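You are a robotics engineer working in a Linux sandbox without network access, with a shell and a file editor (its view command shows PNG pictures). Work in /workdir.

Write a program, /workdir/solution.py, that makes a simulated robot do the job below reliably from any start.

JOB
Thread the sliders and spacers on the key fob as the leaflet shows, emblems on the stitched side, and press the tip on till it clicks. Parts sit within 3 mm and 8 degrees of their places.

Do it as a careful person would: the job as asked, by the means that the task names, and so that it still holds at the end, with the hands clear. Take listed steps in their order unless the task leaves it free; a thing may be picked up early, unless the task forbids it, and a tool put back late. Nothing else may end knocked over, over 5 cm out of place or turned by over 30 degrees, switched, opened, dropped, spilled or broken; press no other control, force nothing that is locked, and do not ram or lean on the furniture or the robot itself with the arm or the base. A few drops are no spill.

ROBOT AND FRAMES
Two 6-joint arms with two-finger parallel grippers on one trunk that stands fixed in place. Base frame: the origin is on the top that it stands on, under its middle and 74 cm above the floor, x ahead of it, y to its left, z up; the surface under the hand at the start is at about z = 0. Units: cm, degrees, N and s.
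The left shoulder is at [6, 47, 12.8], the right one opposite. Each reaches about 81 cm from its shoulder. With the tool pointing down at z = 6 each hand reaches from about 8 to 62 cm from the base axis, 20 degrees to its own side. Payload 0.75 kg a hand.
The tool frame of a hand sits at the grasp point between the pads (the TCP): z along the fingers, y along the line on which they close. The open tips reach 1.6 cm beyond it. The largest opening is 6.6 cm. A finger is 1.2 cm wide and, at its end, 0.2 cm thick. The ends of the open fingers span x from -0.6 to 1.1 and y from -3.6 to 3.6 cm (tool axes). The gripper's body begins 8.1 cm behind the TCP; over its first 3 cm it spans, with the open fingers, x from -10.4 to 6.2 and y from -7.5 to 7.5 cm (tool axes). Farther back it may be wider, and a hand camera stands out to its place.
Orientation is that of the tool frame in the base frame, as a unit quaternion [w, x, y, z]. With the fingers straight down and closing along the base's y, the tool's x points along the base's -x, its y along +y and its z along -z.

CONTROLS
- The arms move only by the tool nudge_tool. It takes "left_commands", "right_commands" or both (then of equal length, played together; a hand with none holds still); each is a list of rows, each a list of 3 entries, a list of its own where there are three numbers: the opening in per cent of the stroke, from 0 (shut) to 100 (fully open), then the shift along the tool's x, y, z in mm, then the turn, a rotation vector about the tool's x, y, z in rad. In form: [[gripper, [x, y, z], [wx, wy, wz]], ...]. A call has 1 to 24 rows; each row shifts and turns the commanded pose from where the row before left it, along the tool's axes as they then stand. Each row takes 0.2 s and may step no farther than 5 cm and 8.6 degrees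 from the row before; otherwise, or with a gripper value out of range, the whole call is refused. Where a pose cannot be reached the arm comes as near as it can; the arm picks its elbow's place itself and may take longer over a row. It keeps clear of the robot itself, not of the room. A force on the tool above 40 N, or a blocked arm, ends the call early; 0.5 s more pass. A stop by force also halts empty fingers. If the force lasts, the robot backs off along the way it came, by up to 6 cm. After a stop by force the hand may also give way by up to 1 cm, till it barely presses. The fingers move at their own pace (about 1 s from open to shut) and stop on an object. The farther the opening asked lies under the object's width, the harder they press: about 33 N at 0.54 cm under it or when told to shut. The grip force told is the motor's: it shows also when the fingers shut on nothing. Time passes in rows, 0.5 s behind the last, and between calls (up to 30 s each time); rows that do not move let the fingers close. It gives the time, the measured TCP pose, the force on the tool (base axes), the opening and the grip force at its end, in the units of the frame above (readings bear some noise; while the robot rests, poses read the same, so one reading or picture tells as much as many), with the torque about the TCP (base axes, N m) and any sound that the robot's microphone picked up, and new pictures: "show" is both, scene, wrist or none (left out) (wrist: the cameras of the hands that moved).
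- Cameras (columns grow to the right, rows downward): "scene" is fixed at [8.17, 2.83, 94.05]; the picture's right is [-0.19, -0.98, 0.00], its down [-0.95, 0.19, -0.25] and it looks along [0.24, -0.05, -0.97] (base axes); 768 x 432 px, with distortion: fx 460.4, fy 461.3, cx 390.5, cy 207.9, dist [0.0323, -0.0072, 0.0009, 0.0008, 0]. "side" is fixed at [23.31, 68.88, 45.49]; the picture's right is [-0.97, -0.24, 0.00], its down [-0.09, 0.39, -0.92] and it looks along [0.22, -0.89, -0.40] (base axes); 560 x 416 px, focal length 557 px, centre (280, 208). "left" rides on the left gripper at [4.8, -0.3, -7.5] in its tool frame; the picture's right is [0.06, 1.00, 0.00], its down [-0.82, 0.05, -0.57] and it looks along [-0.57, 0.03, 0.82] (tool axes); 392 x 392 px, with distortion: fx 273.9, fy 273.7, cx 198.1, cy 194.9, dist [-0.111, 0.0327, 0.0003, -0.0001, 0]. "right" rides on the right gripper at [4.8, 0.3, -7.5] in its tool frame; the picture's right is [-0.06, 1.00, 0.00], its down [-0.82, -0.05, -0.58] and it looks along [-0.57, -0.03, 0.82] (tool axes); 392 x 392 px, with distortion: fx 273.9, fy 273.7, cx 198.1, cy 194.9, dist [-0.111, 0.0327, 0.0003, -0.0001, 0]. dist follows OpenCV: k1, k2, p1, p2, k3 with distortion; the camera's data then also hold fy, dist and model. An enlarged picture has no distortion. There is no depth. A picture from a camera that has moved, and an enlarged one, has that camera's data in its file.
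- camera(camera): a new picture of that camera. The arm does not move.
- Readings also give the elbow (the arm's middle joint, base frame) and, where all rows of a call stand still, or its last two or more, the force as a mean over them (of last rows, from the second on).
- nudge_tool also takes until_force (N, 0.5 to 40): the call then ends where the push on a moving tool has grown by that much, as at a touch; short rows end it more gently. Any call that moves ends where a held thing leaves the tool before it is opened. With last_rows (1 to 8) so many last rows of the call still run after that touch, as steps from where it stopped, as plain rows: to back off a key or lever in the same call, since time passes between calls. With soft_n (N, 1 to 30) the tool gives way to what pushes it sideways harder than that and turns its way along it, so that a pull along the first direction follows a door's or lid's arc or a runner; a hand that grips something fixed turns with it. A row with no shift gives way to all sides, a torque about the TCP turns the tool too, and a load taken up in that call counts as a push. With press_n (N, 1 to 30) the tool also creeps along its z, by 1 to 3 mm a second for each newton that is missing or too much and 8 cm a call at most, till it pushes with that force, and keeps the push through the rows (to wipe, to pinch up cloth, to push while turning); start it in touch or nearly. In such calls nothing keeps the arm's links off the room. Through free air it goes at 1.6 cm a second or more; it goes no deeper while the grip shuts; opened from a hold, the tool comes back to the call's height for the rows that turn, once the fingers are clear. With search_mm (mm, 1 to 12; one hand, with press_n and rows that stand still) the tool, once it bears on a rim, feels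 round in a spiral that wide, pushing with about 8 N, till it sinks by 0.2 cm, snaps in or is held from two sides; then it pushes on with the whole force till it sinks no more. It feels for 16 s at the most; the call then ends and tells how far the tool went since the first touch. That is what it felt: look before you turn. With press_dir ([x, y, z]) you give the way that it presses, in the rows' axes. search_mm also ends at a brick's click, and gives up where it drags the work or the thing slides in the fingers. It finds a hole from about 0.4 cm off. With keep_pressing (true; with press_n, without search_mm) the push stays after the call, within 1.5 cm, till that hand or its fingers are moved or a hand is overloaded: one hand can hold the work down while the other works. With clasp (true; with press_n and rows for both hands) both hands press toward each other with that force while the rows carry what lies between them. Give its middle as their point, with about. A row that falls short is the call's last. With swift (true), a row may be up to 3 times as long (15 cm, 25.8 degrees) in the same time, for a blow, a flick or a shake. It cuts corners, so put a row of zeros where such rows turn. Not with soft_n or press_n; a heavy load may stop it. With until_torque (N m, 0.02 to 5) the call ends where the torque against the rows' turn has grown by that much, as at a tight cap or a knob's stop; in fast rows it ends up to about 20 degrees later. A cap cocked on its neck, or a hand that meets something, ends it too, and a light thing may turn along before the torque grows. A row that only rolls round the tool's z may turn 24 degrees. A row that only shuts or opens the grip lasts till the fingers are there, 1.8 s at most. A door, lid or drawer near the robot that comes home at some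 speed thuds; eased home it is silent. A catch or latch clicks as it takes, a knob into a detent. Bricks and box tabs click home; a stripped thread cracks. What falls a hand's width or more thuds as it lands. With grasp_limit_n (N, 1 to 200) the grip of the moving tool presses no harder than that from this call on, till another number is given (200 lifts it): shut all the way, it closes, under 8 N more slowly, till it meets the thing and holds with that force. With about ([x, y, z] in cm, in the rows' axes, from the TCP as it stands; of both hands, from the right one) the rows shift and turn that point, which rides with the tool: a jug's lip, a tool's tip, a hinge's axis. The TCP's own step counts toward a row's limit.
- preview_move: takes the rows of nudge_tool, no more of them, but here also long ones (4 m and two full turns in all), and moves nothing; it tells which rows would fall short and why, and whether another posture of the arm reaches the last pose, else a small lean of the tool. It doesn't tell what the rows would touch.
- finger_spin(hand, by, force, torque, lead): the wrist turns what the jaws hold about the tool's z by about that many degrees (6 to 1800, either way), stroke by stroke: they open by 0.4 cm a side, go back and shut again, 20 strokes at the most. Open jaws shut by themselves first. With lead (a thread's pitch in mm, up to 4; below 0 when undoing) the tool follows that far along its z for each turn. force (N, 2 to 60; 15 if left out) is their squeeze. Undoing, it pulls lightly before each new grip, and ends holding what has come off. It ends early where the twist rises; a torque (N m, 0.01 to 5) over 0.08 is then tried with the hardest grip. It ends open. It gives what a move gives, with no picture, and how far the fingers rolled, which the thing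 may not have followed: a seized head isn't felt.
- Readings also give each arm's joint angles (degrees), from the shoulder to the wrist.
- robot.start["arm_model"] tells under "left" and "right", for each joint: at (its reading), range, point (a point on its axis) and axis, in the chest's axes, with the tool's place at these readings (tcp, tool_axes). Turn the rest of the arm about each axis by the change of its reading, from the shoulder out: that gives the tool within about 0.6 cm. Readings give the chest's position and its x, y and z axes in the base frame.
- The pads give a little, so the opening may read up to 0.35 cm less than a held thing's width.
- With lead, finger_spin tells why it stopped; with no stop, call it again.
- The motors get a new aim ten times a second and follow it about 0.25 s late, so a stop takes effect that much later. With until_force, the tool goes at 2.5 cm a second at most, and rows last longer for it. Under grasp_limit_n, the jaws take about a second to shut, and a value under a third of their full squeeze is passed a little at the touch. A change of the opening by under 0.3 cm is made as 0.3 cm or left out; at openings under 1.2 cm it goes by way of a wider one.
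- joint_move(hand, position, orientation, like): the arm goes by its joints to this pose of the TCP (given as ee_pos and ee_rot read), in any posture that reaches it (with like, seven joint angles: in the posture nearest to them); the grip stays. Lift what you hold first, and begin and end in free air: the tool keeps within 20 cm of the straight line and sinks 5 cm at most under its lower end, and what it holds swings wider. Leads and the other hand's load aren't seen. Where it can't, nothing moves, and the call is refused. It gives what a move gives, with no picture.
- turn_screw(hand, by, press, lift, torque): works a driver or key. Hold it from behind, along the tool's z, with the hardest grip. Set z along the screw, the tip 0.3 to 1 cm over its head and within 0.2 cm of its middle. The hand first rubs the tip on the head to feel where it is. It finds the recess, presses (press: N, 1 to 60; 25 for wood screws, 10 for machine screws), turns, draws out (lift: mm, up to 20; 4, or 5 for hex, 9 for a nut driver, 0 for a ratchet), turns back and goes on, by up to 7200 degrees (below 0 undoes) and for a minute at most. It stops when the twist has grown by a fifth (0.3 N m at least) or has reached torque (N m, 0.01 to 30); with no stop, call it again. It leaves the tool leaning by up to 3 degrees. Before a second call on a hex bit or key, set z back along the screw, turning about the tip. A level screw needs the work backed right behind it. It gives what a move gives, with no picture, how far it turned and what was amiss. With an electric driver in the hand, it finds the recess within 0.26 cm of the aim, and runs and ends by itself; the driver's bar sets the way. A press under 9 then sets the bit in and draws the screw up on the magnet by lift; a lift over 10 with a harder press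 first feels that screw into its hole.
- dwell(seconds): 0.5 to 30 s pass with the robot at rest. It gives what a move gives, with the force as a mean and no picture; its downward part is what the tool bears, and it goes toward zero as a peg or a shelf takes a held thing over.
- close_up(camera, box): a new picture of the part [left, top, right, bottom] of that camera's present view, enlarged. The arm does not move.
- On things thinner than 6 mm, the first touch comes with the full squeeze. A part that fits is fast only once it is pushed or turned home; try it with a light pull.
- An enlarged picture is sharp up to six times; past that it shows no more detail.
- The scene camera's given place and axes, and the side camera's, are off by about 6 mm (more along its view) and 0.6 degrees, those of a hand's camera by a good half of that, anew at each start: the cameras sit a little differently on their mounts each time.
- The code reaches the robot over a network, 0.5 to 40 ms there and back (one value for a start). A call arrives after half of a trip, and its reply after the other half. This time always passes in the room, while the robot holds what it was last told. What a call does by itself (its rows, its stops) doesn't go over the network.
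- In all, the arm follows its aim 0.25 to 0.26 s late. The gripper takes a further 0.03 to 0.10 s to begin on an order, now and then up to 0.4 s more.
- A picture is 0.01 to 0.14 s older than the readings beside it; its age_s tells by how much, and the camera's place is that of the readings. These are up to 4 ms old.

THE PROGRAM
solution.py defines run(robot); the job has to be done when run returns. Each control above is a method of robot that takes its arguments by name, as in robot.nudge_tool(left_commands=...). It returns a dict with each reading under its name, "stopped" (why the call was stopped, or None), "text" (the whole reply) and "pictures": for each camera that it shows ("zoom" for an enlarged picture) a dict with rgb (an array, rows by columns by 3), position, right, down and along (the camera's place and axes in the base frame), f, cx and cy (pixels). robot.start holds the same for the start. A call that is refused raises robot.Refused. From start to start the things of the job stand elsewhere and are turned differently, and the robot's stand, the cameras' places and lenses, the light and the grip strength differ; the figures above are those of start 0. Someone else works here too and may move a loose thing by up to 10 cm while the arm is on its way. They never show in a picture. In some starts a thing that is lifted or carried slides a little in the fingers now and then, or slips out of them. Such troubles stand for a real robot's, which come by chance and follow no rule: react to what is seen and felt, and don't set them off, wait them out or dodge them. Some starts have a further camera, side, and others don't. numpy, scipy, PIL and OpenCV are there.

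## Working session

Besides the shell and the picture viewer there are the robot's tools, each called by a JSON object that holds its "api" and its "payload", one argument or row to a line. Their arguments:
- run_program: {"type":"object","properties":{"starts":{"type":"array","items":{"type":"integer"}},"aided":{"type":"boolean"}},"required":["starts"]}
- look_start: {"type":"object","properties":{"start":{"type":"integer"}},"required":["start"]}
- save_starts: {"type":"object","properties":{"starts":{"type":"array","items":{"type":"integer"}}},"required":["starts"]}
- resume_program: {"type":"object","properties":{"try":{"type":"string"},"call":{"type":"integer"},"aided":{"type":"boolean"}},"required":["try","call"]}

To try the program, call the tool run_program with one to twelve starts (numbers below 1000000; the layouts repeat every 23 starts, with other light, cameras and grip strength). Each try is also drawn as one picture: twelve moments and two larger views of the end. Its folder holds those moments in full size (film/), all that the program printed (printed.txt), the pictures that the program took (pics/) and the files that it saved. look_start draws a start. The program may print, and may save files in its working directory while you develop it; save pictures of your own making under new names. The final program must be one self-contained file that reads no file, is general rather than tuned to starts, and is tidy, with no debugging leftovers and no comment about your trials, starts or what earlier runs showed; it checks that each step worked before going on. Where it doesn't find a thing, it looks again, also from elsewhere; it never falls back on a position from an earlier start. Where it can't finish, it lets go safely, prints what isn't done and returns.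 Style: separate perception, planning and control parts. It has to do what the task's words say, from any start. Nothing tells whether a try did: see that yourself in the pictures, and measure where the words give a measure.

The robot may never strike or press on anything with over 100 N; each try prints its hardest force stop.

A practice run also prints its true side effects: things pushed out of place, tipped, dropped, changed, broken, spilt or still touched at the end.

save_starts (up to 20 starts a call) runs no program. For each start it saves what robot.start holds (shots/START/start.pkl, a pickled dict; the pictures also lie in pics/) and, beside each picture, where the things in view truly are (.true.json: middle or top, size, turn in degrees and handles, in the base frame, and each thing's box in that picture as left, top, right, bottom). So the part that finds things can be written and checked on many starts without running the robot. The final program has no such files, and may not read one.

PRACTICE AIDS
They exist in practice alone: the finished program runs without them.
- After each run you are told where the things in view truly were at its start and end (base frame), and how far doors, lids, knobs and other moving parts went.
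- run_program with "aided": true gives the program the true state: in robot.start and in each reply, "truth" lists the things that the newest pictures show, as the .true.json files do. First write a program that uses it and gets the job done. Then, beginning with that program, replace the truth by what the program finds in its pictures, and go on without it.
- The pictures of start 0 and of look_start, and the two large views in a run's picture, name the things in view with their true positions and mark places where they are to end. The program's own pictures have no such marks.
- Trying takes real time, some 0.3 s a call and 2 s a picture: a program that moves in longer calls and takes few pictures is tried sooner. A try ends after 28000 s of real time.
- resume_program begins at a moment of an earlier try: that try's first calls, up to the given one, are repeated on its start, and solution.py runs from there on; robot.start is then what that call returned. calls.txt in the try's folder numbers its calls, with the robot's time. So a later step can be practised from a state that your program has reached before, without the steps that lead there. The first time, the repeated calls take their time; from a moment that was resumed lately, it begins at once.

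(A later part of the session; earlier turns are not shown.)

```bash
cd /workdir && cat src/30_kinematics.py src/40_planning.py
```

```text
# ======================================================================== kinematics

class Linkage:
    """The geometry of one arm.

    Its joints are the turn of the arm's plane, the upper arm's angle from the vertical, the
    elbow's bend, the forearm's roll, the wrist's bend and the hand's roll.
    """
    LOWEST = np.array([-120, -60, 28, -100, 14, -166]) * DEG
    HIGHEST = np.array([120, 77, 150, 100, 120, 166]) * DEG

    def __init__(self, start, hand):
        model = start["arm_model"][hand]
        shoulder, elbow, wrist = np.array(model["point"])[[1, 3, 5]]
        self.hand = hand
        self.shoulder = shoulder + start["chest position"]
        self.upper, self.fore, self.tool = np.linalg.norm(
            [elbow - shoulder, wrist - elbow, model["tcp"] - wrist], axis=1)

    def joints(self, poses):
        """The joints for one tool pose or many. Out of reach, the elbow is straight."""
        turn = poses[..., :3, :3]
        wrist = poses[..., :3, 3] - self.tool * turn[..., 2] - self.shoulder
        span = np.linalg.norm(wrist, axis=-1)
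        plane = np.arctan2(wrist[..., 1], wrist[..., 0])
        slope = np.arccos(wrist[..., 2] / span)
        at_shoulder, at_wrist = (
            np.arccos(np.clip((near ** 2 + span ** 2 - far ** 2) / (2 * near * span), -1, 1))
            for near, far in ((self.upper, self.fore), (self.fore, self.upper)))
        forearm = Rotation.from_euler("ZY", np.stack([plane, slope + at_wrist], axis=-1)).as_matrix()
        rest = np.swapaxes(forearm, -1, -2) @ turn
        return np.stack([plane, slope - at_shoulder, at_shoulder + at_wrist,
                         np.arctan2(rest[..., 1, 2], rest[..., 0, 2]),
                         np.arccos(np.clip(rest[..., 2, 2], -1, 1)),
                         np.arctan2(rest[..., 2, 1], -rest[..., 2, 0])], axis=-1)

    def pose(self, joints):
        plane, upper, elbow, roll, bend, twirl = joints
        return (frame(place=self.shoulder) @ spin(Z, plane) @ spin(Y, upper) @ shift(z=self.upper)
                @ spin(Y, elbow) @ shift(z=self.fore) @ spin(Z, roll) @ spin(Y, bend)
                @ spin(Z, twirl) @ shift(z=self.tool))

    def jacobian(self, joints):
        pose, step = self.pose(joints), 1e-4
        return np.array([twist_between(pose, self.pose(joints + step * axis)) / step
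                         for axis in np.eye(6)]).T

    def ease(self, poses):
        """How far the joints stay within their comfortable ranges; negative beyond them."""
        joints = self.joints(poses)
        return np.minimum(joints - self.LOWEST, self.HIGHEST - joints).min(axis=-1)


class Calibration:
    """A Kalman filter for the twist by which a hand truly lies off its readings.

    The twist is the sum of a fixed one, that of offsets in the joints, and a local one that
    fades as the arm moves on.
    """
    FIXED = np.repeat([1.2, 2.5 * DEG], 3)
    OFFSETS = np.array([0.4, 0.4, 0.5, 1.2, 1.2, 1.5]) * DEG
    LOCAL = np.repeat([0.18, 0.7 * DEG], 3)

    def __init__(self, linkage, reading):
        self.linkage, self.reading = linkage, reading
        self.state = np.zeros(18)
        self.spread = np.diag(np.r_[self.FIXED, self.OFFSETS, self.LOCAL] ** 2)

    def slopes(self, reading):
        return np.c_[np.eye(6), self.linkage.jacobian(self.linkage.joints(reading)), np.eye(6)]

    def fading(self, reading):
        way = np.linalg.norm(self.linkage.joints(reading) - self.linkage.joints(self.reading))
        return np.r_[np.ones(12), np.full(6, np.exp(-way / (70 * DEG)))]

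    def error(self, reading):
        return self.slopes(reading) @ (self.fading(reading) * self.state)

    def true_pose(self, reading):
        return nudged(reading, self.error(reading))

    def reading_for(self, pose):
        return nudged(pose, -self.error(nudged(pose, -self.error(pose))))

    def move_on(self, reading):
        fading = self.fading(reading)
        self.state, self.spread = fading * self.state, self.spread * np.outer(fading, fading)
        self.spread[12:, 12:] += np.diag((1 - fading[12:] ** 2) * self.LOCAL ** 2 + self.LOCAL ** 2 / 100)
        self.reading = reading

    def bearing(self, point):
        return lever(self.true_pose(self.reading)[:3, 3], point) @ self.slopes(self.reading)

    def doubt(self, point):
        """By what twist a thing at this point may seem to be off, seen from the hand."""
        bearing = self.bearing(point)
        return np.sqrt(np.diag(bearing @ self.spread @ bearing.T))

    def learn(self, found, believed, spread):
        """Takes in the fit of a thing whose believed pose has this covariance, and amends that."""
        bearing = self.bearing(believed[:3, 3])
        noise = np.linalg.inv(found.information + np.diag(np.repeat([1.0, 0.3], 3) ** -2))
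        weight = np.linalg.inv(bearing @ self.spread @ bearing.T + spread + noise)
        surprise = twist_between(found.pose, believed)
        gain = self.spread @ bearing.T @ weight
        self.state = self.state + gain @ surprise
        self.spread = self.spread - gain @ bearing @ self.spread
        return nudged(believed, -spread @ weight @ surprise)


# ======================================================================== planning
#
# A hand leans about the line on which it closes. With a positive lean its camera is low.

LEANS = np.array([-34, -20, 0, 12, 25, 35, 45]) * DEG
THREADING_LEANS = np.array([20, 28, 36]) * DEG
HOLDING_LEANS = np.array([35, 42]) * DEG
HOVER = 3.5
TRAVEL_HEIGHT = 6.0
RUN_UP = 1.5
PARKED = {LEFT: frame(DOWN, (26, 48, 22)), RIGHT: frame(DOWN, (26, -48, 22))}


def placed(poses, points):
    """Points of the tool frame at each of many poses."""
    return points @ np.swapaxes(poses[:, :3, :3], 1, 2) + poses[:, None, :3, 3]


def shortfall(value, wanted):
    return np.maximum(1 - value / wanted, 0)


def hand_costs(linkage, poses, openings, floor, low, tall, squeeze=0.0):
    """How awkward each pose of a hand is; infinite out of reach or in a collision.

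    The fingers may pass close by the low things. The whole hand keeps well clear of the tall.
    """
    ease = linkage.ease(poses)
    costs = np.full(len(poses), np.inf)
    chosen = np.flatnonzero(ease > 0)
    if not len(chosen):
        return costs
    openings = np.broadcast_to(openings, len(poses))[chosen]
    fingers = placed(poses[chosen], FINGER_POINTS + openings[:, None, None] * FINGER_TRAVEL)
    body = placed(poses[chosen], BODY_POINTS)
    finger_room, body_room = np.full(len(chosen), 9.0), body[..., 2].min(axis=1) - floor
    for solid in low:
        near = np.flatnonzero(solid.distance(poses[chosen, :3, 3]) < 14)
        finger_room[near] = np.minimum(finger_room[near], solid.distance(fingers[near]).min(axis=1))
        body_room[near] = np.minimum(body_room[near], solid.distance(body[near]).min(axis=1))
    for solid in tall:
        body_room = np.minimum(body_room, solid.distance(body).min(axis=1) - 0.8)
        finger_room = np.minimum(finger_room, solid.distance(fingers).min(axis=1) - 0.4)
    cost = (4 * shortfall(finger_room, 0.45) + 3 * shortfall(body_room, 2.2)
            + 2 * shortfall(ease[chosen], 15 * DEG) ** 2)
    costs[chosen] = np.where((finger_room > 0.05 - squeeze) & (body_room > 0.7), cost, np.inf)
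    return costs


@dataclass
class Grasp:
    hand: str
    pose: np.ndarray
    width: float
    opening: float
    cost: float

    def relative_to(self, pose):
        return inverse(self.pose) @ pose


def lean_of(pose):
    return np.arctan2(-pose[2, 0], -pose[2, 2])


def pad_pose(closing, lean, pad):
    """The tool pose that closes along this line, leans so, and has its pad point there."""
    down = unit(closing * closing[2] - Z)
    turn = np.c_[np.cross(closing, down), closing, down] @ rotation(-lean * Y)
    return frame(turn, pad - turn @ PAD)


def grasp_pose(shape, pose, closing, lean, along=0.0, aside=0.0):
    """Where the tool is when it grasps a resting shape a little below its middle."""
    corners = transform(pose, shape.corners)
    pad = corners.mean(axis=0) if shape is not TIP else transform(pose, 0.2 * X)
    pad = pad + along * unit(np.cross(Z, closing)) + aside * closing
    pad[2] = max(pad[2] - 0.15, corners[:, 2].min() + 0.18 + 0.5 * abs(np.sin(lean)))
    return pad_pose(closing, lean, pad)


def floor_under(shape, pose):
    return 0.0 if lies_low(shape, pose) else BOARD_TOP


def turns_to_go(kind, up):
    """How many quarter turns a part that has this side up is from lying flat, emblem up."""
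    if kind.figure is None:
        return int(abs(up[2]) < 0.95)
    return 0 if up[2] > 0.95 else 2 if up[2] < -0.95 else 1


def threading_closings(kind, pose):
    """The lines along which the right hand may close, with the hole ahead and the camera behind."""
    if turns_to_go(kind, pose[2, :3]):
        return []
    across = unit(np.cross(Z, pose[:3, 0]))
    return [across] if kind.shape is TIP else [across, -across]


@dataclass
class Move:
    """A part is grasped, and let go with the tool at the release pose, to come to rest."""
    part: Part
    grasp: Grasp
    release: np.ndarray
    rest: np.ndarray
    cost: float


class Planner:
    """Chooses grasps, places and paths from what is known of the bench."""

    def __init__(self, linkages, bench):
        self.linkages, self.bench = linkages, bench

    def obstacles(self, floor, but=(), fob=True):
        """The low things that a hand above this floor has to mind."""
        bench = self.bench
        low = [part.solid for part in bench.loose if part not in but]
        low += [FOB.solid.at(bench.fob)] if fob else []
        return low + ([bench.board_solid] if floor < BOARD_TOP else [])

    def tall(self, *more):
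        known = self.bench.leaflet is not None
        return [LEAFLET.solid.at(self.bench.leaflet), *more] if known else list(more)

    def grasps(self, hand, shape, pose, closings, leans, low, tall, squeeze=0.0):
        """For each line of closing and each lean, the best grasp, if there is one."""
        found = []
        for closing in closings:
            corners = transform(pose, shape.corners)
            width = np.ptp(corners @ closing)
            spare = max(np.ptp(corners @ unit(np.cross(Z, closing))) / 2 - 0.55, 0.15)
            ways = list(itertools.product(
                (0, -spare, spare), ((0.7, 0), (0.45, 0), (0.5, -0.3), (0.5, 0.3), (0.25, 0))))
            poses = np.array([grasp_pose(shape, pose, closing, lean, along, aside)
                              for lean in leans for along, (_, aside) in ways])
            openings = np.tile([width + 2 * play for _, (play, _) in ways], len(leans))
            costs = hand_costs(self.linkages[hand], poses, openings, floor_under(shape, pose),
                               low, tall, squeeze)
            costs += np.tile([0.8 * (along != 0) + 2 * (0.7 - play) + 1.5 * abs(aside)
                              for along, (play, aside) in ways], len(leans))
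            costs[self.linkages[hand].ease(shift(z=TRAVEL_HEIGHT) @ poses) < -4 * DEG] = np.inf
            best = costs.reshape(len(leans), -1).argmin(axis=1) + len(ways) * np.arange(len(leans))
            found += [Grasp(hand, poses[i], width, openings[i], costs[i])
                      for i in best if np.isfinite(costs[i])]
        return sorted(found, key=lambda grasp: grasp.cost)

    def fob_grasp(self, fob, low):
        """How the left hand holds the fob's head, leaning away from the strap."""
        found = self.grasps(LEFT, HEAD, fob, [-unit(np.cross(Z, fob[:3, 0]))], HOLDING_LEANS,
                            low, self.tall())
        return min(found, key=lambda grasp: grasp.cost - 3 * lean_of(grasp.pose), default=None)

    def threading_poses(self, fob):
        """Where the right hand goes when it threads a part."""
        closing = unit(np.cross(Z, fob[:3, 0]))
        return np.array([grasp_pose(SLIDER, fob @ shift(x), closing, lean)
                         for lean in THREADING_LEANS[[0, -1]] for x in (-3.0, -1.0, 0.5, 2.0)])

    def holding_solids(self):
        grasp = self.fob_grasp(self.bench.fob, [])
        return hand_solids(grasp.pose, HEAD_WIDTH) if grasp else []

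    def lane(self, fob):
        """The room on the board that the fingers of both hands need about the fob."""
        return Solid.around(box_corners((11.4, 2.9, 3), (6.6, 0, 0))).at(fob)

    def in_the_lane(self, fob):
        lane = self.lane(fob)
        return [part for part in self.bench.loose if lane.distance(part.solid.corners).min() < 0]

    def threading_grasp(self, part, holding):
        """The best grasp from which the right hand can thread a part, if there is one."""
        floor = floor_under(part.kind.shape, part.pose)
        found = self.grasps(RIGHT, part.kind.shape, part.pose,
                            threading_closings(part.kind, part.pose), THREADING_LEANS,
                            self.obstacles(floor, [part]), self.tall(*holding))
        for grasp in found:
            grasp.cost += 2 * abs(lean_of(grasp.pose) - THREADING_LEANS[1])
            grasp.cost += 0.1 * abs(self.linkages[RIGHT].joints(grasp.pose)[5])
        return min((grasp for grasp in found if grasp.cost < 2.5),
                   key=lambda grasp: grasp.cost, default=None)

    def any_grasps(self, part, low, squeeze=0.0):
        axes = [axis for axis in part.pose[:3, :3].T if abs(axis[2]) < 0.35]
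        closings = axes + [-axis for axis in axes]
        return [grasp for hand in self.linkages
                for grasp in self.grasps(hand, part.kind.shape, part.pose, closings, LEANS,
                                         low, self.tall(), squeeze)]

    def free_spots(self, part):
        """Spots on the board with room to put a part down and take it again, and their costs."""
        bench = self.bench
        grid = itertools.product(np.arange(-11.25, 12, 2.5), np.arange(-27, 28, 2.0))
        spots = transform(bench.board, raised(np.array(list(grid)), BOARD_TOP / 2))
        room = np.full(len(spots), 9.0)
        for other in bench.loose:
            if other is not part:
                room = np.minimum(room, np.linalg.norm((spots - other.place)[:, :2], axis=1))
        costs = 8 * shortfall(room, 4.4) + 0.03 * np.linalg.norm(spots - bench.fob[:3, 3], axis=1)
        free = (room > 3.2) & (self.lane(bench.fob).distance(spots + Z) > 1.7)
        return spots[free], costs[free]

    def next_step_costs(self, kind, rests, holding):
        """How awkward it is to go on with a part from each of these poses."""
        first = rests[0]
        poses = []
        if not turns_to_go(kind, first[2, :3]):
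            hands, tall = [RIGHT], self.tall(*holding)
            poses = [grasp_pose(kind.shape, first, closing, THREADING_LEANS[1])
                     for closing in threading_closings(kind, first)]
        else:
            hands, tall = list(self.linkages), self.tall()
            level = first[:3, 2] if abs(first[2, 2]) < 0.5 else first[:3, 0]
            closing = unit(np.cross(level, Z))
            poses = [grasp_pose(kind.shape, first, closing, LEANS[-1])]
        costs = [hand_costs(self.linkages[hand], rests @ inverse(first) @ pose, WIDTH + 1.4,
                            BOARD_TOP, [], tall) for hand in hands for pose in poses]
        return np.minimum(np.min(costs, axis=0), 6.0)

    def landings(self, part, held):
        """The ways to put down a part so held: turns to go, lean at release and lean at rest."""
        half = np.ptp(part.kind.shape.corners, axis=0) / 2
        found = []
        for up in np.vstack([np.eye(3), -np.eye(3)]):
            in_tool = held[:3, :3] @ up
            if abs(in_tool[1]) > 0.3:
                continue
            exact = np.arctan2(-in_tool[0], -in_tool[2])
            lean = np.clip(exact, LEANS[0], LEANS[-1])
            tipping = np.arctan2(np.abs(np.cross(held[1, :3], up)) @ half, np.abs(up) @ half)
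            if abs(exact - lean) < 0.55 * tipping:
                found.append((turns_to_go(part.kind, up), lean, exact))
        return found

    def placement(self, part, grasp, held, holding):
        """The best place to put down a part that is held so, turned as far as helps."""
        landings = self.landings(part, held)
        spots, spot_costs = self.free_spots(part)
        if not landings or not len(spots):
            return None
        turns, lean, exact = min(landings, key=lambda way: (way[0], abs(way[1] - way[2])))
        linkage = self.linkages[grasp.hand]
        shape = part.kind.shape

        def on_board(lean):
            tool = frame(DOWN) @ spin(Y, -lean)
            lowest = min(transform(tool @ held, shape.corners)[:, 2].min(),
                         transform(tool, FINGER_POINTS)[:, 2].min())
            return shift(*-(tool @ held)[:2, 3], -lowest) @ tool

        yaws = np.arange(0, 360, 30) * DEG
        places = np.tile([spin(Z, yaw) for yaw in yaws], (len(spots), 1, 1))
        places[:, :3, 3] = np.repeat(spots, len(yaws), axis=0)
        releases, rests = places @ on_board(lean), places @ on_board(exact) @ held
        costs = np.repeat(spot_costs, len(yaws)) + 2 * shortfall(linkage.ease(releases), 15 * DEG)
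        costs += 0.15 * np.abs(linkage.joints(releases)[:, 5] - linkage.joints(grasp.pose)[5])
        costs[linkage.ease(releases) < 0] = np.inf
        far = np.linalg.norm(places[:, :2, 3] - self.linkages[RIGHT].shoulder[:2], axis=1) - 55
        chosen = np.argsort(costs + 0.5 * (turns == 0) * far.clip(0, 20))[:300]
        costs = costs[chosen] + self.next_step_costs(part.kind, rests[chosen], holding)
        costs += hand_costs(linkage, releases[chosen], grasp.width + 1.0, BOARD_TOP,
                            self.obstacles(BOARD_TOP, [part]), self.tall())
        best = costs.argmin()
        cost = costs[best] + grasp.cost + 9 * turns + 4 * abs(exact - lean) + 0.5 * abs(lean)
        if not np.isfinite(cost):
            return None
        return Move(part, grasp, releases[chosen[best]], rests[chosen[best]], cost)

    def move(self, part):
        """A move that brings a part, or a neighbour that is in its way, nearer to being threaded."""
        floor = floor_under(part.kind.shape, part.pose)
        found = self.any_grasps(part, self.obstacles(floor, [part]))
        if not found:
            neighbours = [other for other in self.bench.loose if other is not part
                          and np.linalg.norm(other.place - part.place) < 4.5]
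            for other in neighbours:
                low = self.obstacles(floor_under(other.kind.shape, other.pose), [other])
                if self.any_grasps(other, low):
                    return self.move(other)
            found = self.any_grasps(part, self.obstacles(floor, [part]), squeeze=0.4)

        def promise(grasp):
            ways = self.landings(part, grasp.relative_to(part.pose))
            return grasp.cost + min((9 * turns + 4 * abs(exact - lean) + 0.5 * abs(lean)
                                     for turns, lean, exact in ways), default=np.inf)

        holding, best = self.holding_solids(), None
        for grasp in sorted(found, key=promise)[:16]:
            if best and promise(grasp) > best.cost - 1.0:
                break
            move = self.placement(part, grasp, grasp.relative_to(part.pose), holding)
            if move and (best is None or move.cost < best.cost):
                best = move
        return best

    def vantage(self, hand, point, distance, closings):
        """A pose from which the hand's camera looks steeply at a point that far beyond the fingers."""
        leans = np.repeat(LEANS[:5], len(closings))
        poses = np.array([pad_pose(closing, lean, point) @ shift(*-distance * SIGHT)
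                          for closing, lean in zip(itertools.cycle(closings), leans)])
        costs = hand_costs(self.linkages[hand], poses, STROKE, BOARD_TOP + 3, [], self.tall())
        costs += np.abs(leans + 10 * DEG)
        return poses[costs.argmin()] if np.isfinite(costs.min()) else None

    def sweep(self, hand, start, end):
        """Poses on a straight line, turning as the joints would."""
        linkage = self.linkages[hand]
        first, last = linkage.joints(start), linkage.joints(end)
        count = int(max(gap(start, end)[0] / 3.5, np.abs(last - first).max() / (7.5 * DEG))) + 1
        poses = []
        for share in np.arange(1, count + 1) / count:
            turn = linkage.pose(first + share * (last - first))[:3, :3]
            pad = (1 - share) * transform(start, PAD) + share * transform(end, PAD)
            poses.append(frame(turn, pad - turn @ PAD))
        return poses[:-1] + [end]

    def route(self, hand, start, end, opening, tall):
        """A path from above one pose to above another, round the tall things."""
        def aloft(pose, height):
            return shift(z=max(height - transform(pose, PAD)[2], 0)) @ pose

        linkage = self.linkages[hand]
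        home = unit((linkage.shoulder - (start[:3, 3] + end[:3, 3]) / 2) * (1, 1, 0))
        best = np.inf, None
        for height, back in itertools.product((TRAVEL_HEIGHT, TRAVEL_HEIGHT + 6),
                                              (0 * X, 6 * home, -6 * X, 12 * home)):
            ends = [aloft(start, height), aloft(end, height)]
            stops = [ends[0], *(shift(*back) @ pose for pose in ends), ends[1]]
            across = [pose for pair in zip(stops, stops[1:]) if gap(*pair) > (1e-6, 1e-6)
                      for pose in self.sweep(hand, *pair)]
            poses = np.array([ends[0], *across])
            points = placed(poses, np.vstack([BODY_POINTS, FINGER_POINTS + opening * FINGER_TRAVEL]))
            room = np.min([solid.distance(points).min(axis=1) for solid in tall], axis=0)
            cost = shortfall(room.min(), np.clip(min(room[0], room[-1]), 0.5, 3.0))
            cost += 10 * max(min(linkage.ease(poses[[0, -1]]).min(), 0) - linkage.ease(poses).min(), 0)
            if cost < best[0] - 0.1:
                best = cost, list(poses)
            if cost < 0.15:
                break
        return best[1]
```

```bash
cd /workdir && cat src/50_control.py src/60_job.py
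```

```text
# ======================================================================== control

ROUGH, FINE = np.eye(3) / 0.4, np.eye(3) / 0.13
FIRM_GRIP, LIGHT_GRIP = 200, 6
TOUCH, BEARING = 0.3, 0.15


class Arm:
    """Brings the readings of one arm to given poses, in spite of sag and friction.

    Friction keeps a joint from following a share of what it is asked, up to its trail. Its sag
    changes slowly, and is learnt from where it comes to rest.
    """
    STICK = np.array([0.75, 0.97, 0.85, 0.77, 0.75, 0.55])
    TRAIL = np.array([0.16, 0.68, 0.45, 0.19, 0.24, 0.21]) * DEG

    def __init__(self, robot, name):
        self.robot, self.name = robot, name
        self.linkage = Linkage(robot.start, name)
        self.note(robot.start)
        self.aim, self.sag, self.grip = self.reading, np.zeros(6), 100.0

    def note(self, reply):
        turn = Rotation.from_quat(np.roll(reply[f"{self.name}_ee_rot"], -1)).as_matrix()
        self.reading = frame(turn, reply[f"{self.name}_ee_pos"])
        self.opening = reply[f"{self.name}_opening"]

    @property
    def joints(self):
        return self.linkage.joints(self.reading)

    def rest(self, joints, aim):
        """Where joints come to rest that are drawn toward these aims."""
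        goal = aim + self.sag
        return goal - np.clip(self.STICK * (goal - joints), -self.TRAIL, self.TRAIL)

    def rows(self, aim):
        """The rows that lead on to an aim, which is then taken as commanded."""
        start, twist = self.aim, twist_between(self.aim, aim)
        count = int(max(np.divide(gap(start, aim), (4.8, 8.2 * DEG)))) + 1
        rows = []
        for share in np.arange(1, count + 1) / count:
            following = nudged(start, share * twist)
            step = inverse(self.aim) @ following
            rows.append([self.grip, (10 * step[:3, 3]).tolist(), rotation_vector(step[:3, :3]).tolist()])
            self.aim = following
        return rows

    def send(self, aims, **options):
        """Plays the aims, and gives what the robot said."""
        rows = [row for aim in aims for row in self.rows(aim)]
        said = ""
        for first in range(0, len(rows), 24):
            reply = self.robot.nudge_tool(**{f"{self.name}_commands": rows[first:first + 24]}, **options)
            self.note(reply)
            said += reply["text"]
            if reply["stopped"]:
                self.aim = self.linkage.pose(self.joints - self.sag)
                raise Stopped(f"the {self.name} arm was stopped: {reply['stopped']}", said)
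        return said

    def play(self, aims):
        """Plays the aims in free air, and learns the sag from the outcome."""
        start = expected = self.joints
        for aim in self.linkage.joints(np.array(aims)):
            expected = self.rest(expected, aim)
        self.send(aims)
        self.sag += np.clip(np.abs(expected - start) / DEG, 0.2, 0.8) * (self.joints - expected)

    def follow(self, readings):
        """Goes through these readings, with each joint aimed ahead by its trail."""
        path = self.linkage.joints(np.array(readings))
        steps = np.diff(path, axis=0, prepend=[self.joints])
        leads = np.clip(steps * self.STICK / (1 - self.STICK), -self.TRAIL, self.TRAIL)
        self.play([self.linkage.pose(joints) for joints in path + leads - self.sag])

    def shift_for(self, way, weights):
        """The shift of the aim that moves the pad this way. Turns are too coarse for fine work."""
        joints, aim = self.joints, self.linkage.joints(self.aim)
        jacobian = self.linkage.jacobian(joints)
        to_joints = np.linalg.inv(jacobian)[:, :3]
        to_pad = (lever(self.reading[:3, 3], transform(self.reading, PAD)) @ jacobian)[:3]

        def misses(step):
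            moved = to_pad @ (self.rest(joints, aim + to_joints @ step) - joints)
            return np.r_[weights @ (moved - way), 0.03 * np.linalg.norm(weights, 2) * step]

        return shift(*least_squares(misses, way, diff_step=0.05).x)

    def miss(self, target):
        return transform(target, PAD) - transform(self.reading, PAD)

    def trim(self, target, weights):
        self.play([self.shift_for(self.miss(target), weights) @ self.aim])

    def creep(self, target, weights, step):
        """Slides over what the tool bears on, and gives what the robot said."""
        way = self.miss(target)
        aim, level = self.shift_for(way, weights) @ self.aim, way * (1, 1, 0)
        shares = np.linspace(1, 0, int(np.linalg.norm(level) / step) + 2)[1:]
        return self.send([shift(*-share * level) @ aim for share in shares])

    def set_grip(self, opening, **options):
        self.grip = float(np.clip(100 * opening / STROKE, 0, 100))
        return self.send([self.aim] * 2, **options)


class Hand:
    """An arm with its camera, which moves and looks in the frame of the bench."""

    def __init__(self, robot, name):
        self.robot, self.name = robot, name
        self.arm = Arm(robot, name)
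        self.calibration = Calibration(self.arm.linkage, self.arm.reading)
        self.lens = View.of(robot.start["pictures"][name])
        self.nominal_mount = self.mount = inverse(self.arm.reading) @ self.lens.pose
        self.grey = np.ones(3)
        self.part = self.held = self.grasp = None

    @property
    def pose(self):
        return self.calibration.true_pose(self.arm.reading)

    @property
    def fingers(self):
        return finger_solids(self.pose, self.arm.opening)

    def look(self, points):
        """An enlarged view of these points."""
        whole = View(self.lens.rgb, self.pose @ self.mount, self.lens.focal, self.lens.centre)
        pixels = np.clip(whole.project(points), 0, whole.size)
        half = int(np.clip(np.ptp(pixels, axis=0).max() / 2, whole.size[0] / 12, whole.size[0] / 2))
        centre = np.clip((pixels.min(axis=0) + pixels.max(axis=0)) / 2, half, whole.size - half)
        box = [int(side) for side in (*centre - half, *centre + half)]
        view = View.of(self.robot.close_up(camera=self.name, box=box)["pictures"]["zoom"])
        self.arm.reading = view.pose @ inverse(self.nominal_mount)
        self.calibration.move_on(self.arm.reading)
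        return self.placed(view)

    def placed(self, view):
        return View(view.rgb, self.pose @ self.mount, view.focal, view.centre)

    def in_tool(self, view):
        return View(view.rgb, self.mount, view.focal, view.centre)

    def learn_mount(self):
        """Finds how the camera sits on the hand from where it sees the fingers."""
        self.arm.set_grip(4.1)
        view = self.look(transform(self.pose, box_corners((1.5, 3.4, 0), PAD - Z)))
        found = find_fingers(self.in_tool(view), self.arm.opening)
        if found.share > 0.75:
            self.mount = inverse(found.pose) @ self.mount
        return found.share > 0.75

    def follow(self, poses):
        self.arm.follow([self.calibration.reading_for(pose) for pose in poses])

    def move(self, pose, step=0.8):
        """Goes straight to a pose."""
        start = self.pose
        count = int(max(np.divide(gap(start, pose), (step, 4 * DEG)))) + 1
        twist = twist_between(start, pose)
        self.follow([nudged(start, twist * (i + 1) / count) for i in range(count)])

    def settle(self, pose, weights=FINE, tries=3):
        """Shifts the hand till its pad is where this pose has it. Weights are inverse tolerances."""
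        target = self.calibration.reading_for(pose)
        for _ in range(tries):
            if np.linalg.norm(weights @ self.arm.miss(target)) > 1:
                self.arm.trim(target, weights)

    def go(self, pose, weights=FINE):
        self.move(pose)
        self.settle(pose, weights)

    def touch_down(self, pose):
        """Sets what is held on the board, and gives the height that the pad then reads."""
        self.arm.creep(self.calibration.reading_for(shift(z=-TOUCH) @ pose), FINE, 1.0)
        return transform(self.arm.reading, PAD)[2]

    def slide(self, pose, height, step=0.25):
        """Slides what is held over the board. Gives how far it fell short, and what the robot said."""
        target = self.calibration.reading_for(pose)
        target[2, 3] += height - BEARING - transform(target, PAD)[2]
        way = unit(self.arm.miss(target) * (1, 1, 0))
        said = self.arm.creep(target, FINE, step)
        return self.arm.miss(target) @ way, said

    def close(self, width, force=FIRM_GRIP):
        """Shuts the fingers, and tells whether they hold something this wide."""
        self.arm.set_grip(0, grasp_limit_n=force)
        return self.holds(width)

    def holds(self, width):
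        return width - 0.45 < self.arm.opening < width + 0.2


class Overhead:
    """The scene camera, whose pose is set right by the board that it first sees."""

    def __init__(self, robot):
        self.robot = robot
        self.lens = View.of(robot.start["pictures"]["scene"])
        self.pose = None

    def look(self, box):
        view = View.of(self.robot.close_up(camera="scene", box=box)["pictures"]["zoom"])
        return view if self.pose is None else View(view.rgb, self.pose, view.focal, view.centre)

    def survey(self, bench):
        """Finds the board and the leaflet, and gives a sharp view of all about the board."""
        overview = self.look([0, 0, *self.lens.size.tolist()])
        board = find_large(overview, BOARD, shift(35, 0, BOARD_TOP / 2), 36, 22)
        if board.share < 0.3:
            raise Trouble("the board is not in sight")
        lens = View(self.lens.rgb, overview.pose, self.lens.focal, self.lens.centre)
        boxes = tile_boxes(lens, work_area(board.pose), 5)
        view = stitched(overview, [self.look(box) for box in boxes])
        if self.pose is None:
            view, bench.board = levelled(view, refit_board(view, board.pose).pose)
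            self.pose = overview.pose = view.pose
        else:
            bench.board = fit(view, BOARD.fine, seated(BOARD, board.pose), FLAT_DOUBT, 0.8).pose
        guess = shift(bench.board[0, 3] + 20, bench.board[1, 3])
        bench.leaflet = find_large(overview, LEAFLET, guess, 30, 20).pose
        return view


# ======================================================================== the job

SURE = 0.25
BARE_END = 1.2
SETBACKS = 5


class Job:
    def __init__(self, robot):
        self.hands = {name: Hand(robot, name) for name in (LEFT, RIGHT)}
        self.overhead = Overhead(robot)
        self.bench = Bench()
        self.planner = Planner({name: hand.arm.linkage for name, hand in self.hands.items()}, self.bench)
        self.calibrated = set()
        self.fob_is_held = False

    @property
    def remaining(self):
        return LEAFLET_ORDER[len(self.bench.threaded):]

    def other(self, hand):
        return self.hands[LEFT if hand.name == RIGHT else RIGHT]

    # ---- getting about

    def travel(self, hand, pose, opening=None):
        other = self.other(hand)
        tall = self.planner.tall(*hand_solids(other.pose, other.arm.opening))
        path = self.planner.route(hand.name, hand.pose, pose, opening or hand.arm.opening, tall)
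        if gap(hand.pose, path[0])[0] > 0.5:
            hand.move(path[0], 1.2)
        if opening:
            hand.arm.grip = 100 * opening / STROKE
        hand.follow(path[1:] or path)
        hand.go(pose, ROUGH)

    def park(self, hand):
        if gap(hand.pose, PARKED[hand.name])[0] > 5:
            self.travel(hand, PARKED[hand.name])

    def use(self, name):
        """Gives a hand, with the other one out of its way."""
        hand = self.hands[name]
        if not self.fob_is_held:
            self.park(self.other(hand))
        return hand

    # ---- looking

    def survey(self):
        bench = self.bench
        view = self.overhead.survey(bench)
        fob = find_fob(view, bench)
        if fob.share < 0.45:
            raise Trouble("the fob is not in sight")
        bench.fob = fob.pose
        covers = [LEAFLET.solid.at(bench.leaflet), FOB.solid.at(bench.fob)]
        found = find_parts(view, bench, work_area(bench.board), self.remaining, covers,
                           FLAT_DOUBT, board_colour(view, bench))
        for part, known in itertools.product(found, bench.loose):
            if part.kind is known.kind and agrees(part.kind, part.pose, known.pose):
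                part.weigh(np.sign(part.pose[:3, 2] @ known.pose[:3, 2]) * known.evidence)
        bench.loose = found

    def calibrate(self, name):
        """Finds how a hand lies off its readings from a look at the fob."""
        hand, bench = self.use(name), self.bench
        across = unit(np.cross(Z, bench.fob[:3, 0]))
        middle = transform(bench.fob, FOB_LENGTH / 2 * X)
        self.travel(hand, self.planner.vantage(name, middle, 13, [across, -across]), STROKE)
        view = hand.look(bench.board_solid.corners)
        found = find_bench(view, bench, hand.fingers)
        if judge(view, FOB.fine, found.pose, hand.fingers).share < 0.7:
            raise Trouble(f"the {name} camera does not find the fob")
        hand.calibration.learn(found, bench.fob, np.diag(RESTING) ** 2 + np.diag([0.1, 0.1, 0, 0, 0, 0.01]) ** 2)
        hand.grey = board_colour(hand.placed(view), bench)
        self.calibrated.add(name)

    def look_at(self, hand, part):
        """Looks at a loose part from close by, and tells whether it lay as it was thought to."""
        bench, kind = self.bench, part.kind
        doubt = np.hypot(hand.calibration.doubt(part.place), [part.doubt] * 2 + [0] * 4)
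        reach = float(np.clip(3 * doubt[:3].max(), 1.4, 2.0))
        view = hand.look(transform(frame(hand.pose[:3, :3], part.place), box_corners(reach + 1.2)))
        covers = hand.fingers + self.planner.obstacles(BOARD_TOP, [part])
        seen = sight(view, bench, part.place, reach, [kind], covers, 2 * doubt + [1, 1, 0, 0, 0, 0.3],
                     hand.grey, part.pose).get(kind)
        if seen is None or seen.merit < LEAST_MERIT:
            raise Trouble(f"the {kind.name} is not where it was")
        pose = kind.alike(seen.part.pose, part.pose)
        unmoved = agrees(kind, pose, part.pose) and gap(pose, part.pose)[0] < 3 * np.linalg.norm(doubt[:3])
        hiding = with_board(covers, bench, kind.shape, pose)
        found = fit(view, kind.shape.fine, pose, np.repeat([0.6, 0.15], 3), 0.1, hiding)
        if not unmoved:
            part.pose, part.evidence, part.doubt = seated(kind.shape, found.pose), 0.0, 2.0
        part.weigh(emblem_evidence(view, kind, found.pose, hiding))
        found.pose = kind.alike(found.pose, part.pose)
        spread = np.hypot(LEANING if leans(part.pose) else RESTING, [part.doubt] * 2 + [0, 0, 0, part.doubt / 2])
        part.pose = seated(kind.shape, hand.calibration.learn(found, part.pose, np.diag(spread) ** 2))
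        part.doubt = 0.12
        return unmoved

    def look_in_hand(self, hand, view):
        part = hand.part
        fingers = finger_solids(np.eye(4), hand.arm.opening)
        found = track(hand.in_tool(view), part.kind.model, hand.held, [0.4, 0.1, 0.4, 0.06, 0.15, 0.03],
                      fingers, (0.25 * X, 0.5), (0.25 * Z, 0.5))
        if found.share < 0.5 or not hand.holds(hand.grasp.width):
            raise Trouble(f"the {part.kind.name} is not in the hand as it should be")
        hand.held = found.pose

    def look_at_fob(self, hand, view, covers):
        bench = self.bench
        doubt = np.hypot(hand.calibration.doubt(bench.fob[:3, 3]), 0.0)
        found = track(view, bench.fob_shape(), bench.fob, 2 * doubt + [0.3, 0.3, 0.3, 0.03, 0.03, 0.03],
                      covers, (0.4 * X, 0.8), (0.4 * Y, 0.8), (0.4 * Z, 0.4))
        if found.share < 0.45:
            raise Trouble("the fob is not where it was")
        at_head = lever(transform(bench.fob, HEAD.corners.mean(axis=0)), bench.fob[:3, 3])
        spread = at_head @ np.diag([0.1, 0.1, 0.03, 0.006, 0.006, 0.015]) ** 2 @ at_head.T
        bench.fob = hand.calibration.learn(found, bench.fob, spread)

    # ---- handling

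    def approach(self, grasp, part):
        """Looks at a part from above the grasp. Tells whether the grasp, moved with it, is still good."""
        hand = self.use(grasp.hand)
        self.travel(hand, shift(z=HOVER) @ grasp.pose, grasp.opening)
        before = part.pose
        unmoved = self.look_at(hand, part)
        grasp.pose = part.pose @ inverse(part.kind.alike(before, part.pose)) @ grasp.pose
        return unmoved and part.pose[:3, 2] @ before[:3, 2] > 0

    def take(self, grasp, part):
        hand = self.hands[grasp.hand]
        hand.go(shift(z=1.5) @ grasp.pose)
        hand.go(grasp.pose)
        held = inverse(hand.pose) @ part.pose
        if not hand.close(grasp.width):
            raise Trouble(f"the {part.kind.name} was not grasped")
        held[1, 3] = 0
        hand.part, hand.held, hand.grasp = part, held, grasp
        self.bench.loose.remove(part)
        hand.move(shift(z=HOVER) @ hand.pose)

    def release(self, hand, opening):
        hand.arm.set_grip(opening)
        hand.part = None
        hand.move(shift(z=HOVER) @ hand.pose)

    def lay_out(self, move):
        part, grasp = move.part, move.grasp
        if not self.approach(grasp, part):
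            return
        hand = self.hands[grasp.hand]
        self.take(grasp, part)
        self.look_in_hand(hand, hand.look(transform(hand.pose, box_corners(1.8, PAD))))
        move = self.planner.placement(part, grasp, hand.held, self.planner.holding_solids()) or move
        self.travel(hand, shift(z=1.5) @ move.release)
        hand.go(shift(z=0.4) @ move.release)
        hand.move(shift(z=-0.1) @ move.release, 0.25)
        part.pose, part.doubt = move.rest, 0.4
        self.bench.loose.append(part)
        self.release(hand, grasp.width + 1.0)
        self.look_at(hand, part)

    def hold_fob(self):
        bench, hand = self.bench, self.use(LEFT)
        grasp = self.planner.fob_grasp(bench.fob, self.planner.obstacles(BOARD_TOP, fob=False))
        if grasp is None:
            raise Trouble("the fob's head is out of reach")
        held = grasp.relative_to(bench.fob)
        self.travel(hand, shift(z=HOVER) @ grasp.pose, grasp.opening)
        for rise in (1.5, 0):
            self.look_at_fob(hand, hand.look(FOB.solid.at(bench.fob).corners), hand.fingers)
            hand.go(shift(z=rise) @ bench.fob @ inverse(held))
        if not hand.close(HEAD_WIDTH):
            raise Trouble("the fob was not grasped")
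        self.fob_is_held = True

    def free_fob(self):
        if self.fob_is_held:
            self.fob_is_held = False
            self.release(self.hands[LEFT], HEAD_WIDTH + 1.2)

    def line_up(self, hand):
        """Looks at the held part and the strap together. Gives how far the strap is in the part."""
        bench, left = self.bench, self.other(hand)
        strap = transform(bench.fob, box_corners((7.5, 1.8, 0.6), (6.5, 0, 0)))
        view = hand.look(np.vstack([strap, transform(hand.pose, box_corners(1.5, PAD))]))
        self.look_in_hand(hand, view)
        kind = hand.part.kind
        self.look_at_fob(hand, view, [*hand.fingers, *left.fingers, kind.shape.solid.at(hand.pose @ hand.held)])
        return (inverse(bench.fob) @ hand.pose @ hand.held)[0, 3] + kind.length / 2

    def thread(self, hand):
        bench, part = self.bench, hand.part
        length = part.kind.length
        forward = frame(DOWN) @ spin(Y, -THREADING_LEANS[1])
        hand.held = part.kind.alike(hand.held, inverse(forward))

        def tool(depth, rise=0.0):
            return shift(z=rise) @ bench.fob @ shift(depth - length / 2) @ inverse(hand.held)

        self.travel(hand, tool(-RUN_UP, 1.2))
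        for _ in range(4):
            self.line_up(hand)
            hand.go(tool(-RUN_UP, 0.4))
            self.line_up(hand)
            height = hand.touch_down(tool(-RUN_UP))
            self.line_up(hand)
            usual, _ = hand.slide(tool(-0.6), height)
            self.line_up(hand)
            short, _ = hand.slide(tool(0.7), height)
            depth = self.line_up(hand)
            if short - usual < 0.3 and depth > 0.25:
                break
            hand.slide(tool(-RUN_UP), height + 0.2)
            hand.move(tool(-RUN_UP, 0.8))
        else:
            raise Trouble(f"the {part.kind.name} does not go on the strap")
        if part.kind is SILVER:
            for depth in np.arange(1.2, 4.0, 0.3):
                short, said = hand.slide(tool(depth), height)
                if "click" in said:
                    break
            hand.slide(tool(1.3), height)
            depth = 1.3
        else:
            short, _ = hand.slide(tool(length + BARE_END), height)
            depth = length + BARE_END - short
        bench.push_up(depth)
        self.line_up(hand)
        bench.threaded.append(Part(part.kind, shift(depth - length / 2)))
        self.release(hand, WIDTH + 1.0)
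        view = hand.look(FOB.solid.at(bench.fob).corners)
        self.look_at_fob(hand, view, [*hand.fingers, *self.other(hand).fingers])

    # ---- the order of the work

    def step(self):
        bench, planner = self.bench, self.planner
        holding = planner.holding_solids()
        grasps = {part: planner.threading_grasp(part, holding) for part in bench.loose}
        for part in planner.in_the_lane(bench.fob) + [part for part in grasps if not grasps[part]]:
            self.free_fob()
            move = planner.move(part)
            if move is None:
                raise Trouble(f"the {part.kind.name} cannot be grasped")
            if move.grasp.hand not in self.calibrated:
                self.calibrate(move.grasp.hand)
            return self.lay_out(move)
        for name in (RIGHT, LEFT):
            if name not in self.calibrated:
                self.calibrate(name)
        wanted = [part for part in bench.loose if part.kind is self.remaining[0]]
        if not wanted:
            raise Trouble(f"the {self.remaining[0].name} is not in sight")
        if not self.fob_is_held:
            self.hold_fob()
        part = min(wanted, key=lambda part: grasps[part].cost)
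        if self.approach(grasps[part], part):
            self.take(grasps[part], part)
            self.thread(self.hands[RIGHT])

    def clear_hands(self):
        """Puts back what a hand holds, lets go of the fob and takes both hands out of the way."""
        for hand in self.hands.values():
            if hand.part and hand.holds(hand.grasp.width):
                self.travel(hand, shift(z=1.5) @ hand.grasp.pose)
                hand.go(shift(z=0.1) @ hand.grasp.pose)
                self.release(hand, hand.grasp.opening)
            hand.part = None
        self.free_fob()
        for hand in self.hands.values():
            self.park(hand)

    def run(self):
        for hand in self.hands.values():
            hand.learn_mount()
        for _ in range(SETBACKS):
            try:
                self.clear_hands()
                self.survey()
                while self.remaining:
                    self.step()
                break
            except Trouble as trouble:
                print(f"Looking again, as {trouble.args[0]}.")
        self.clear_hands()


def run(robot):
    Job(robot).run()
```

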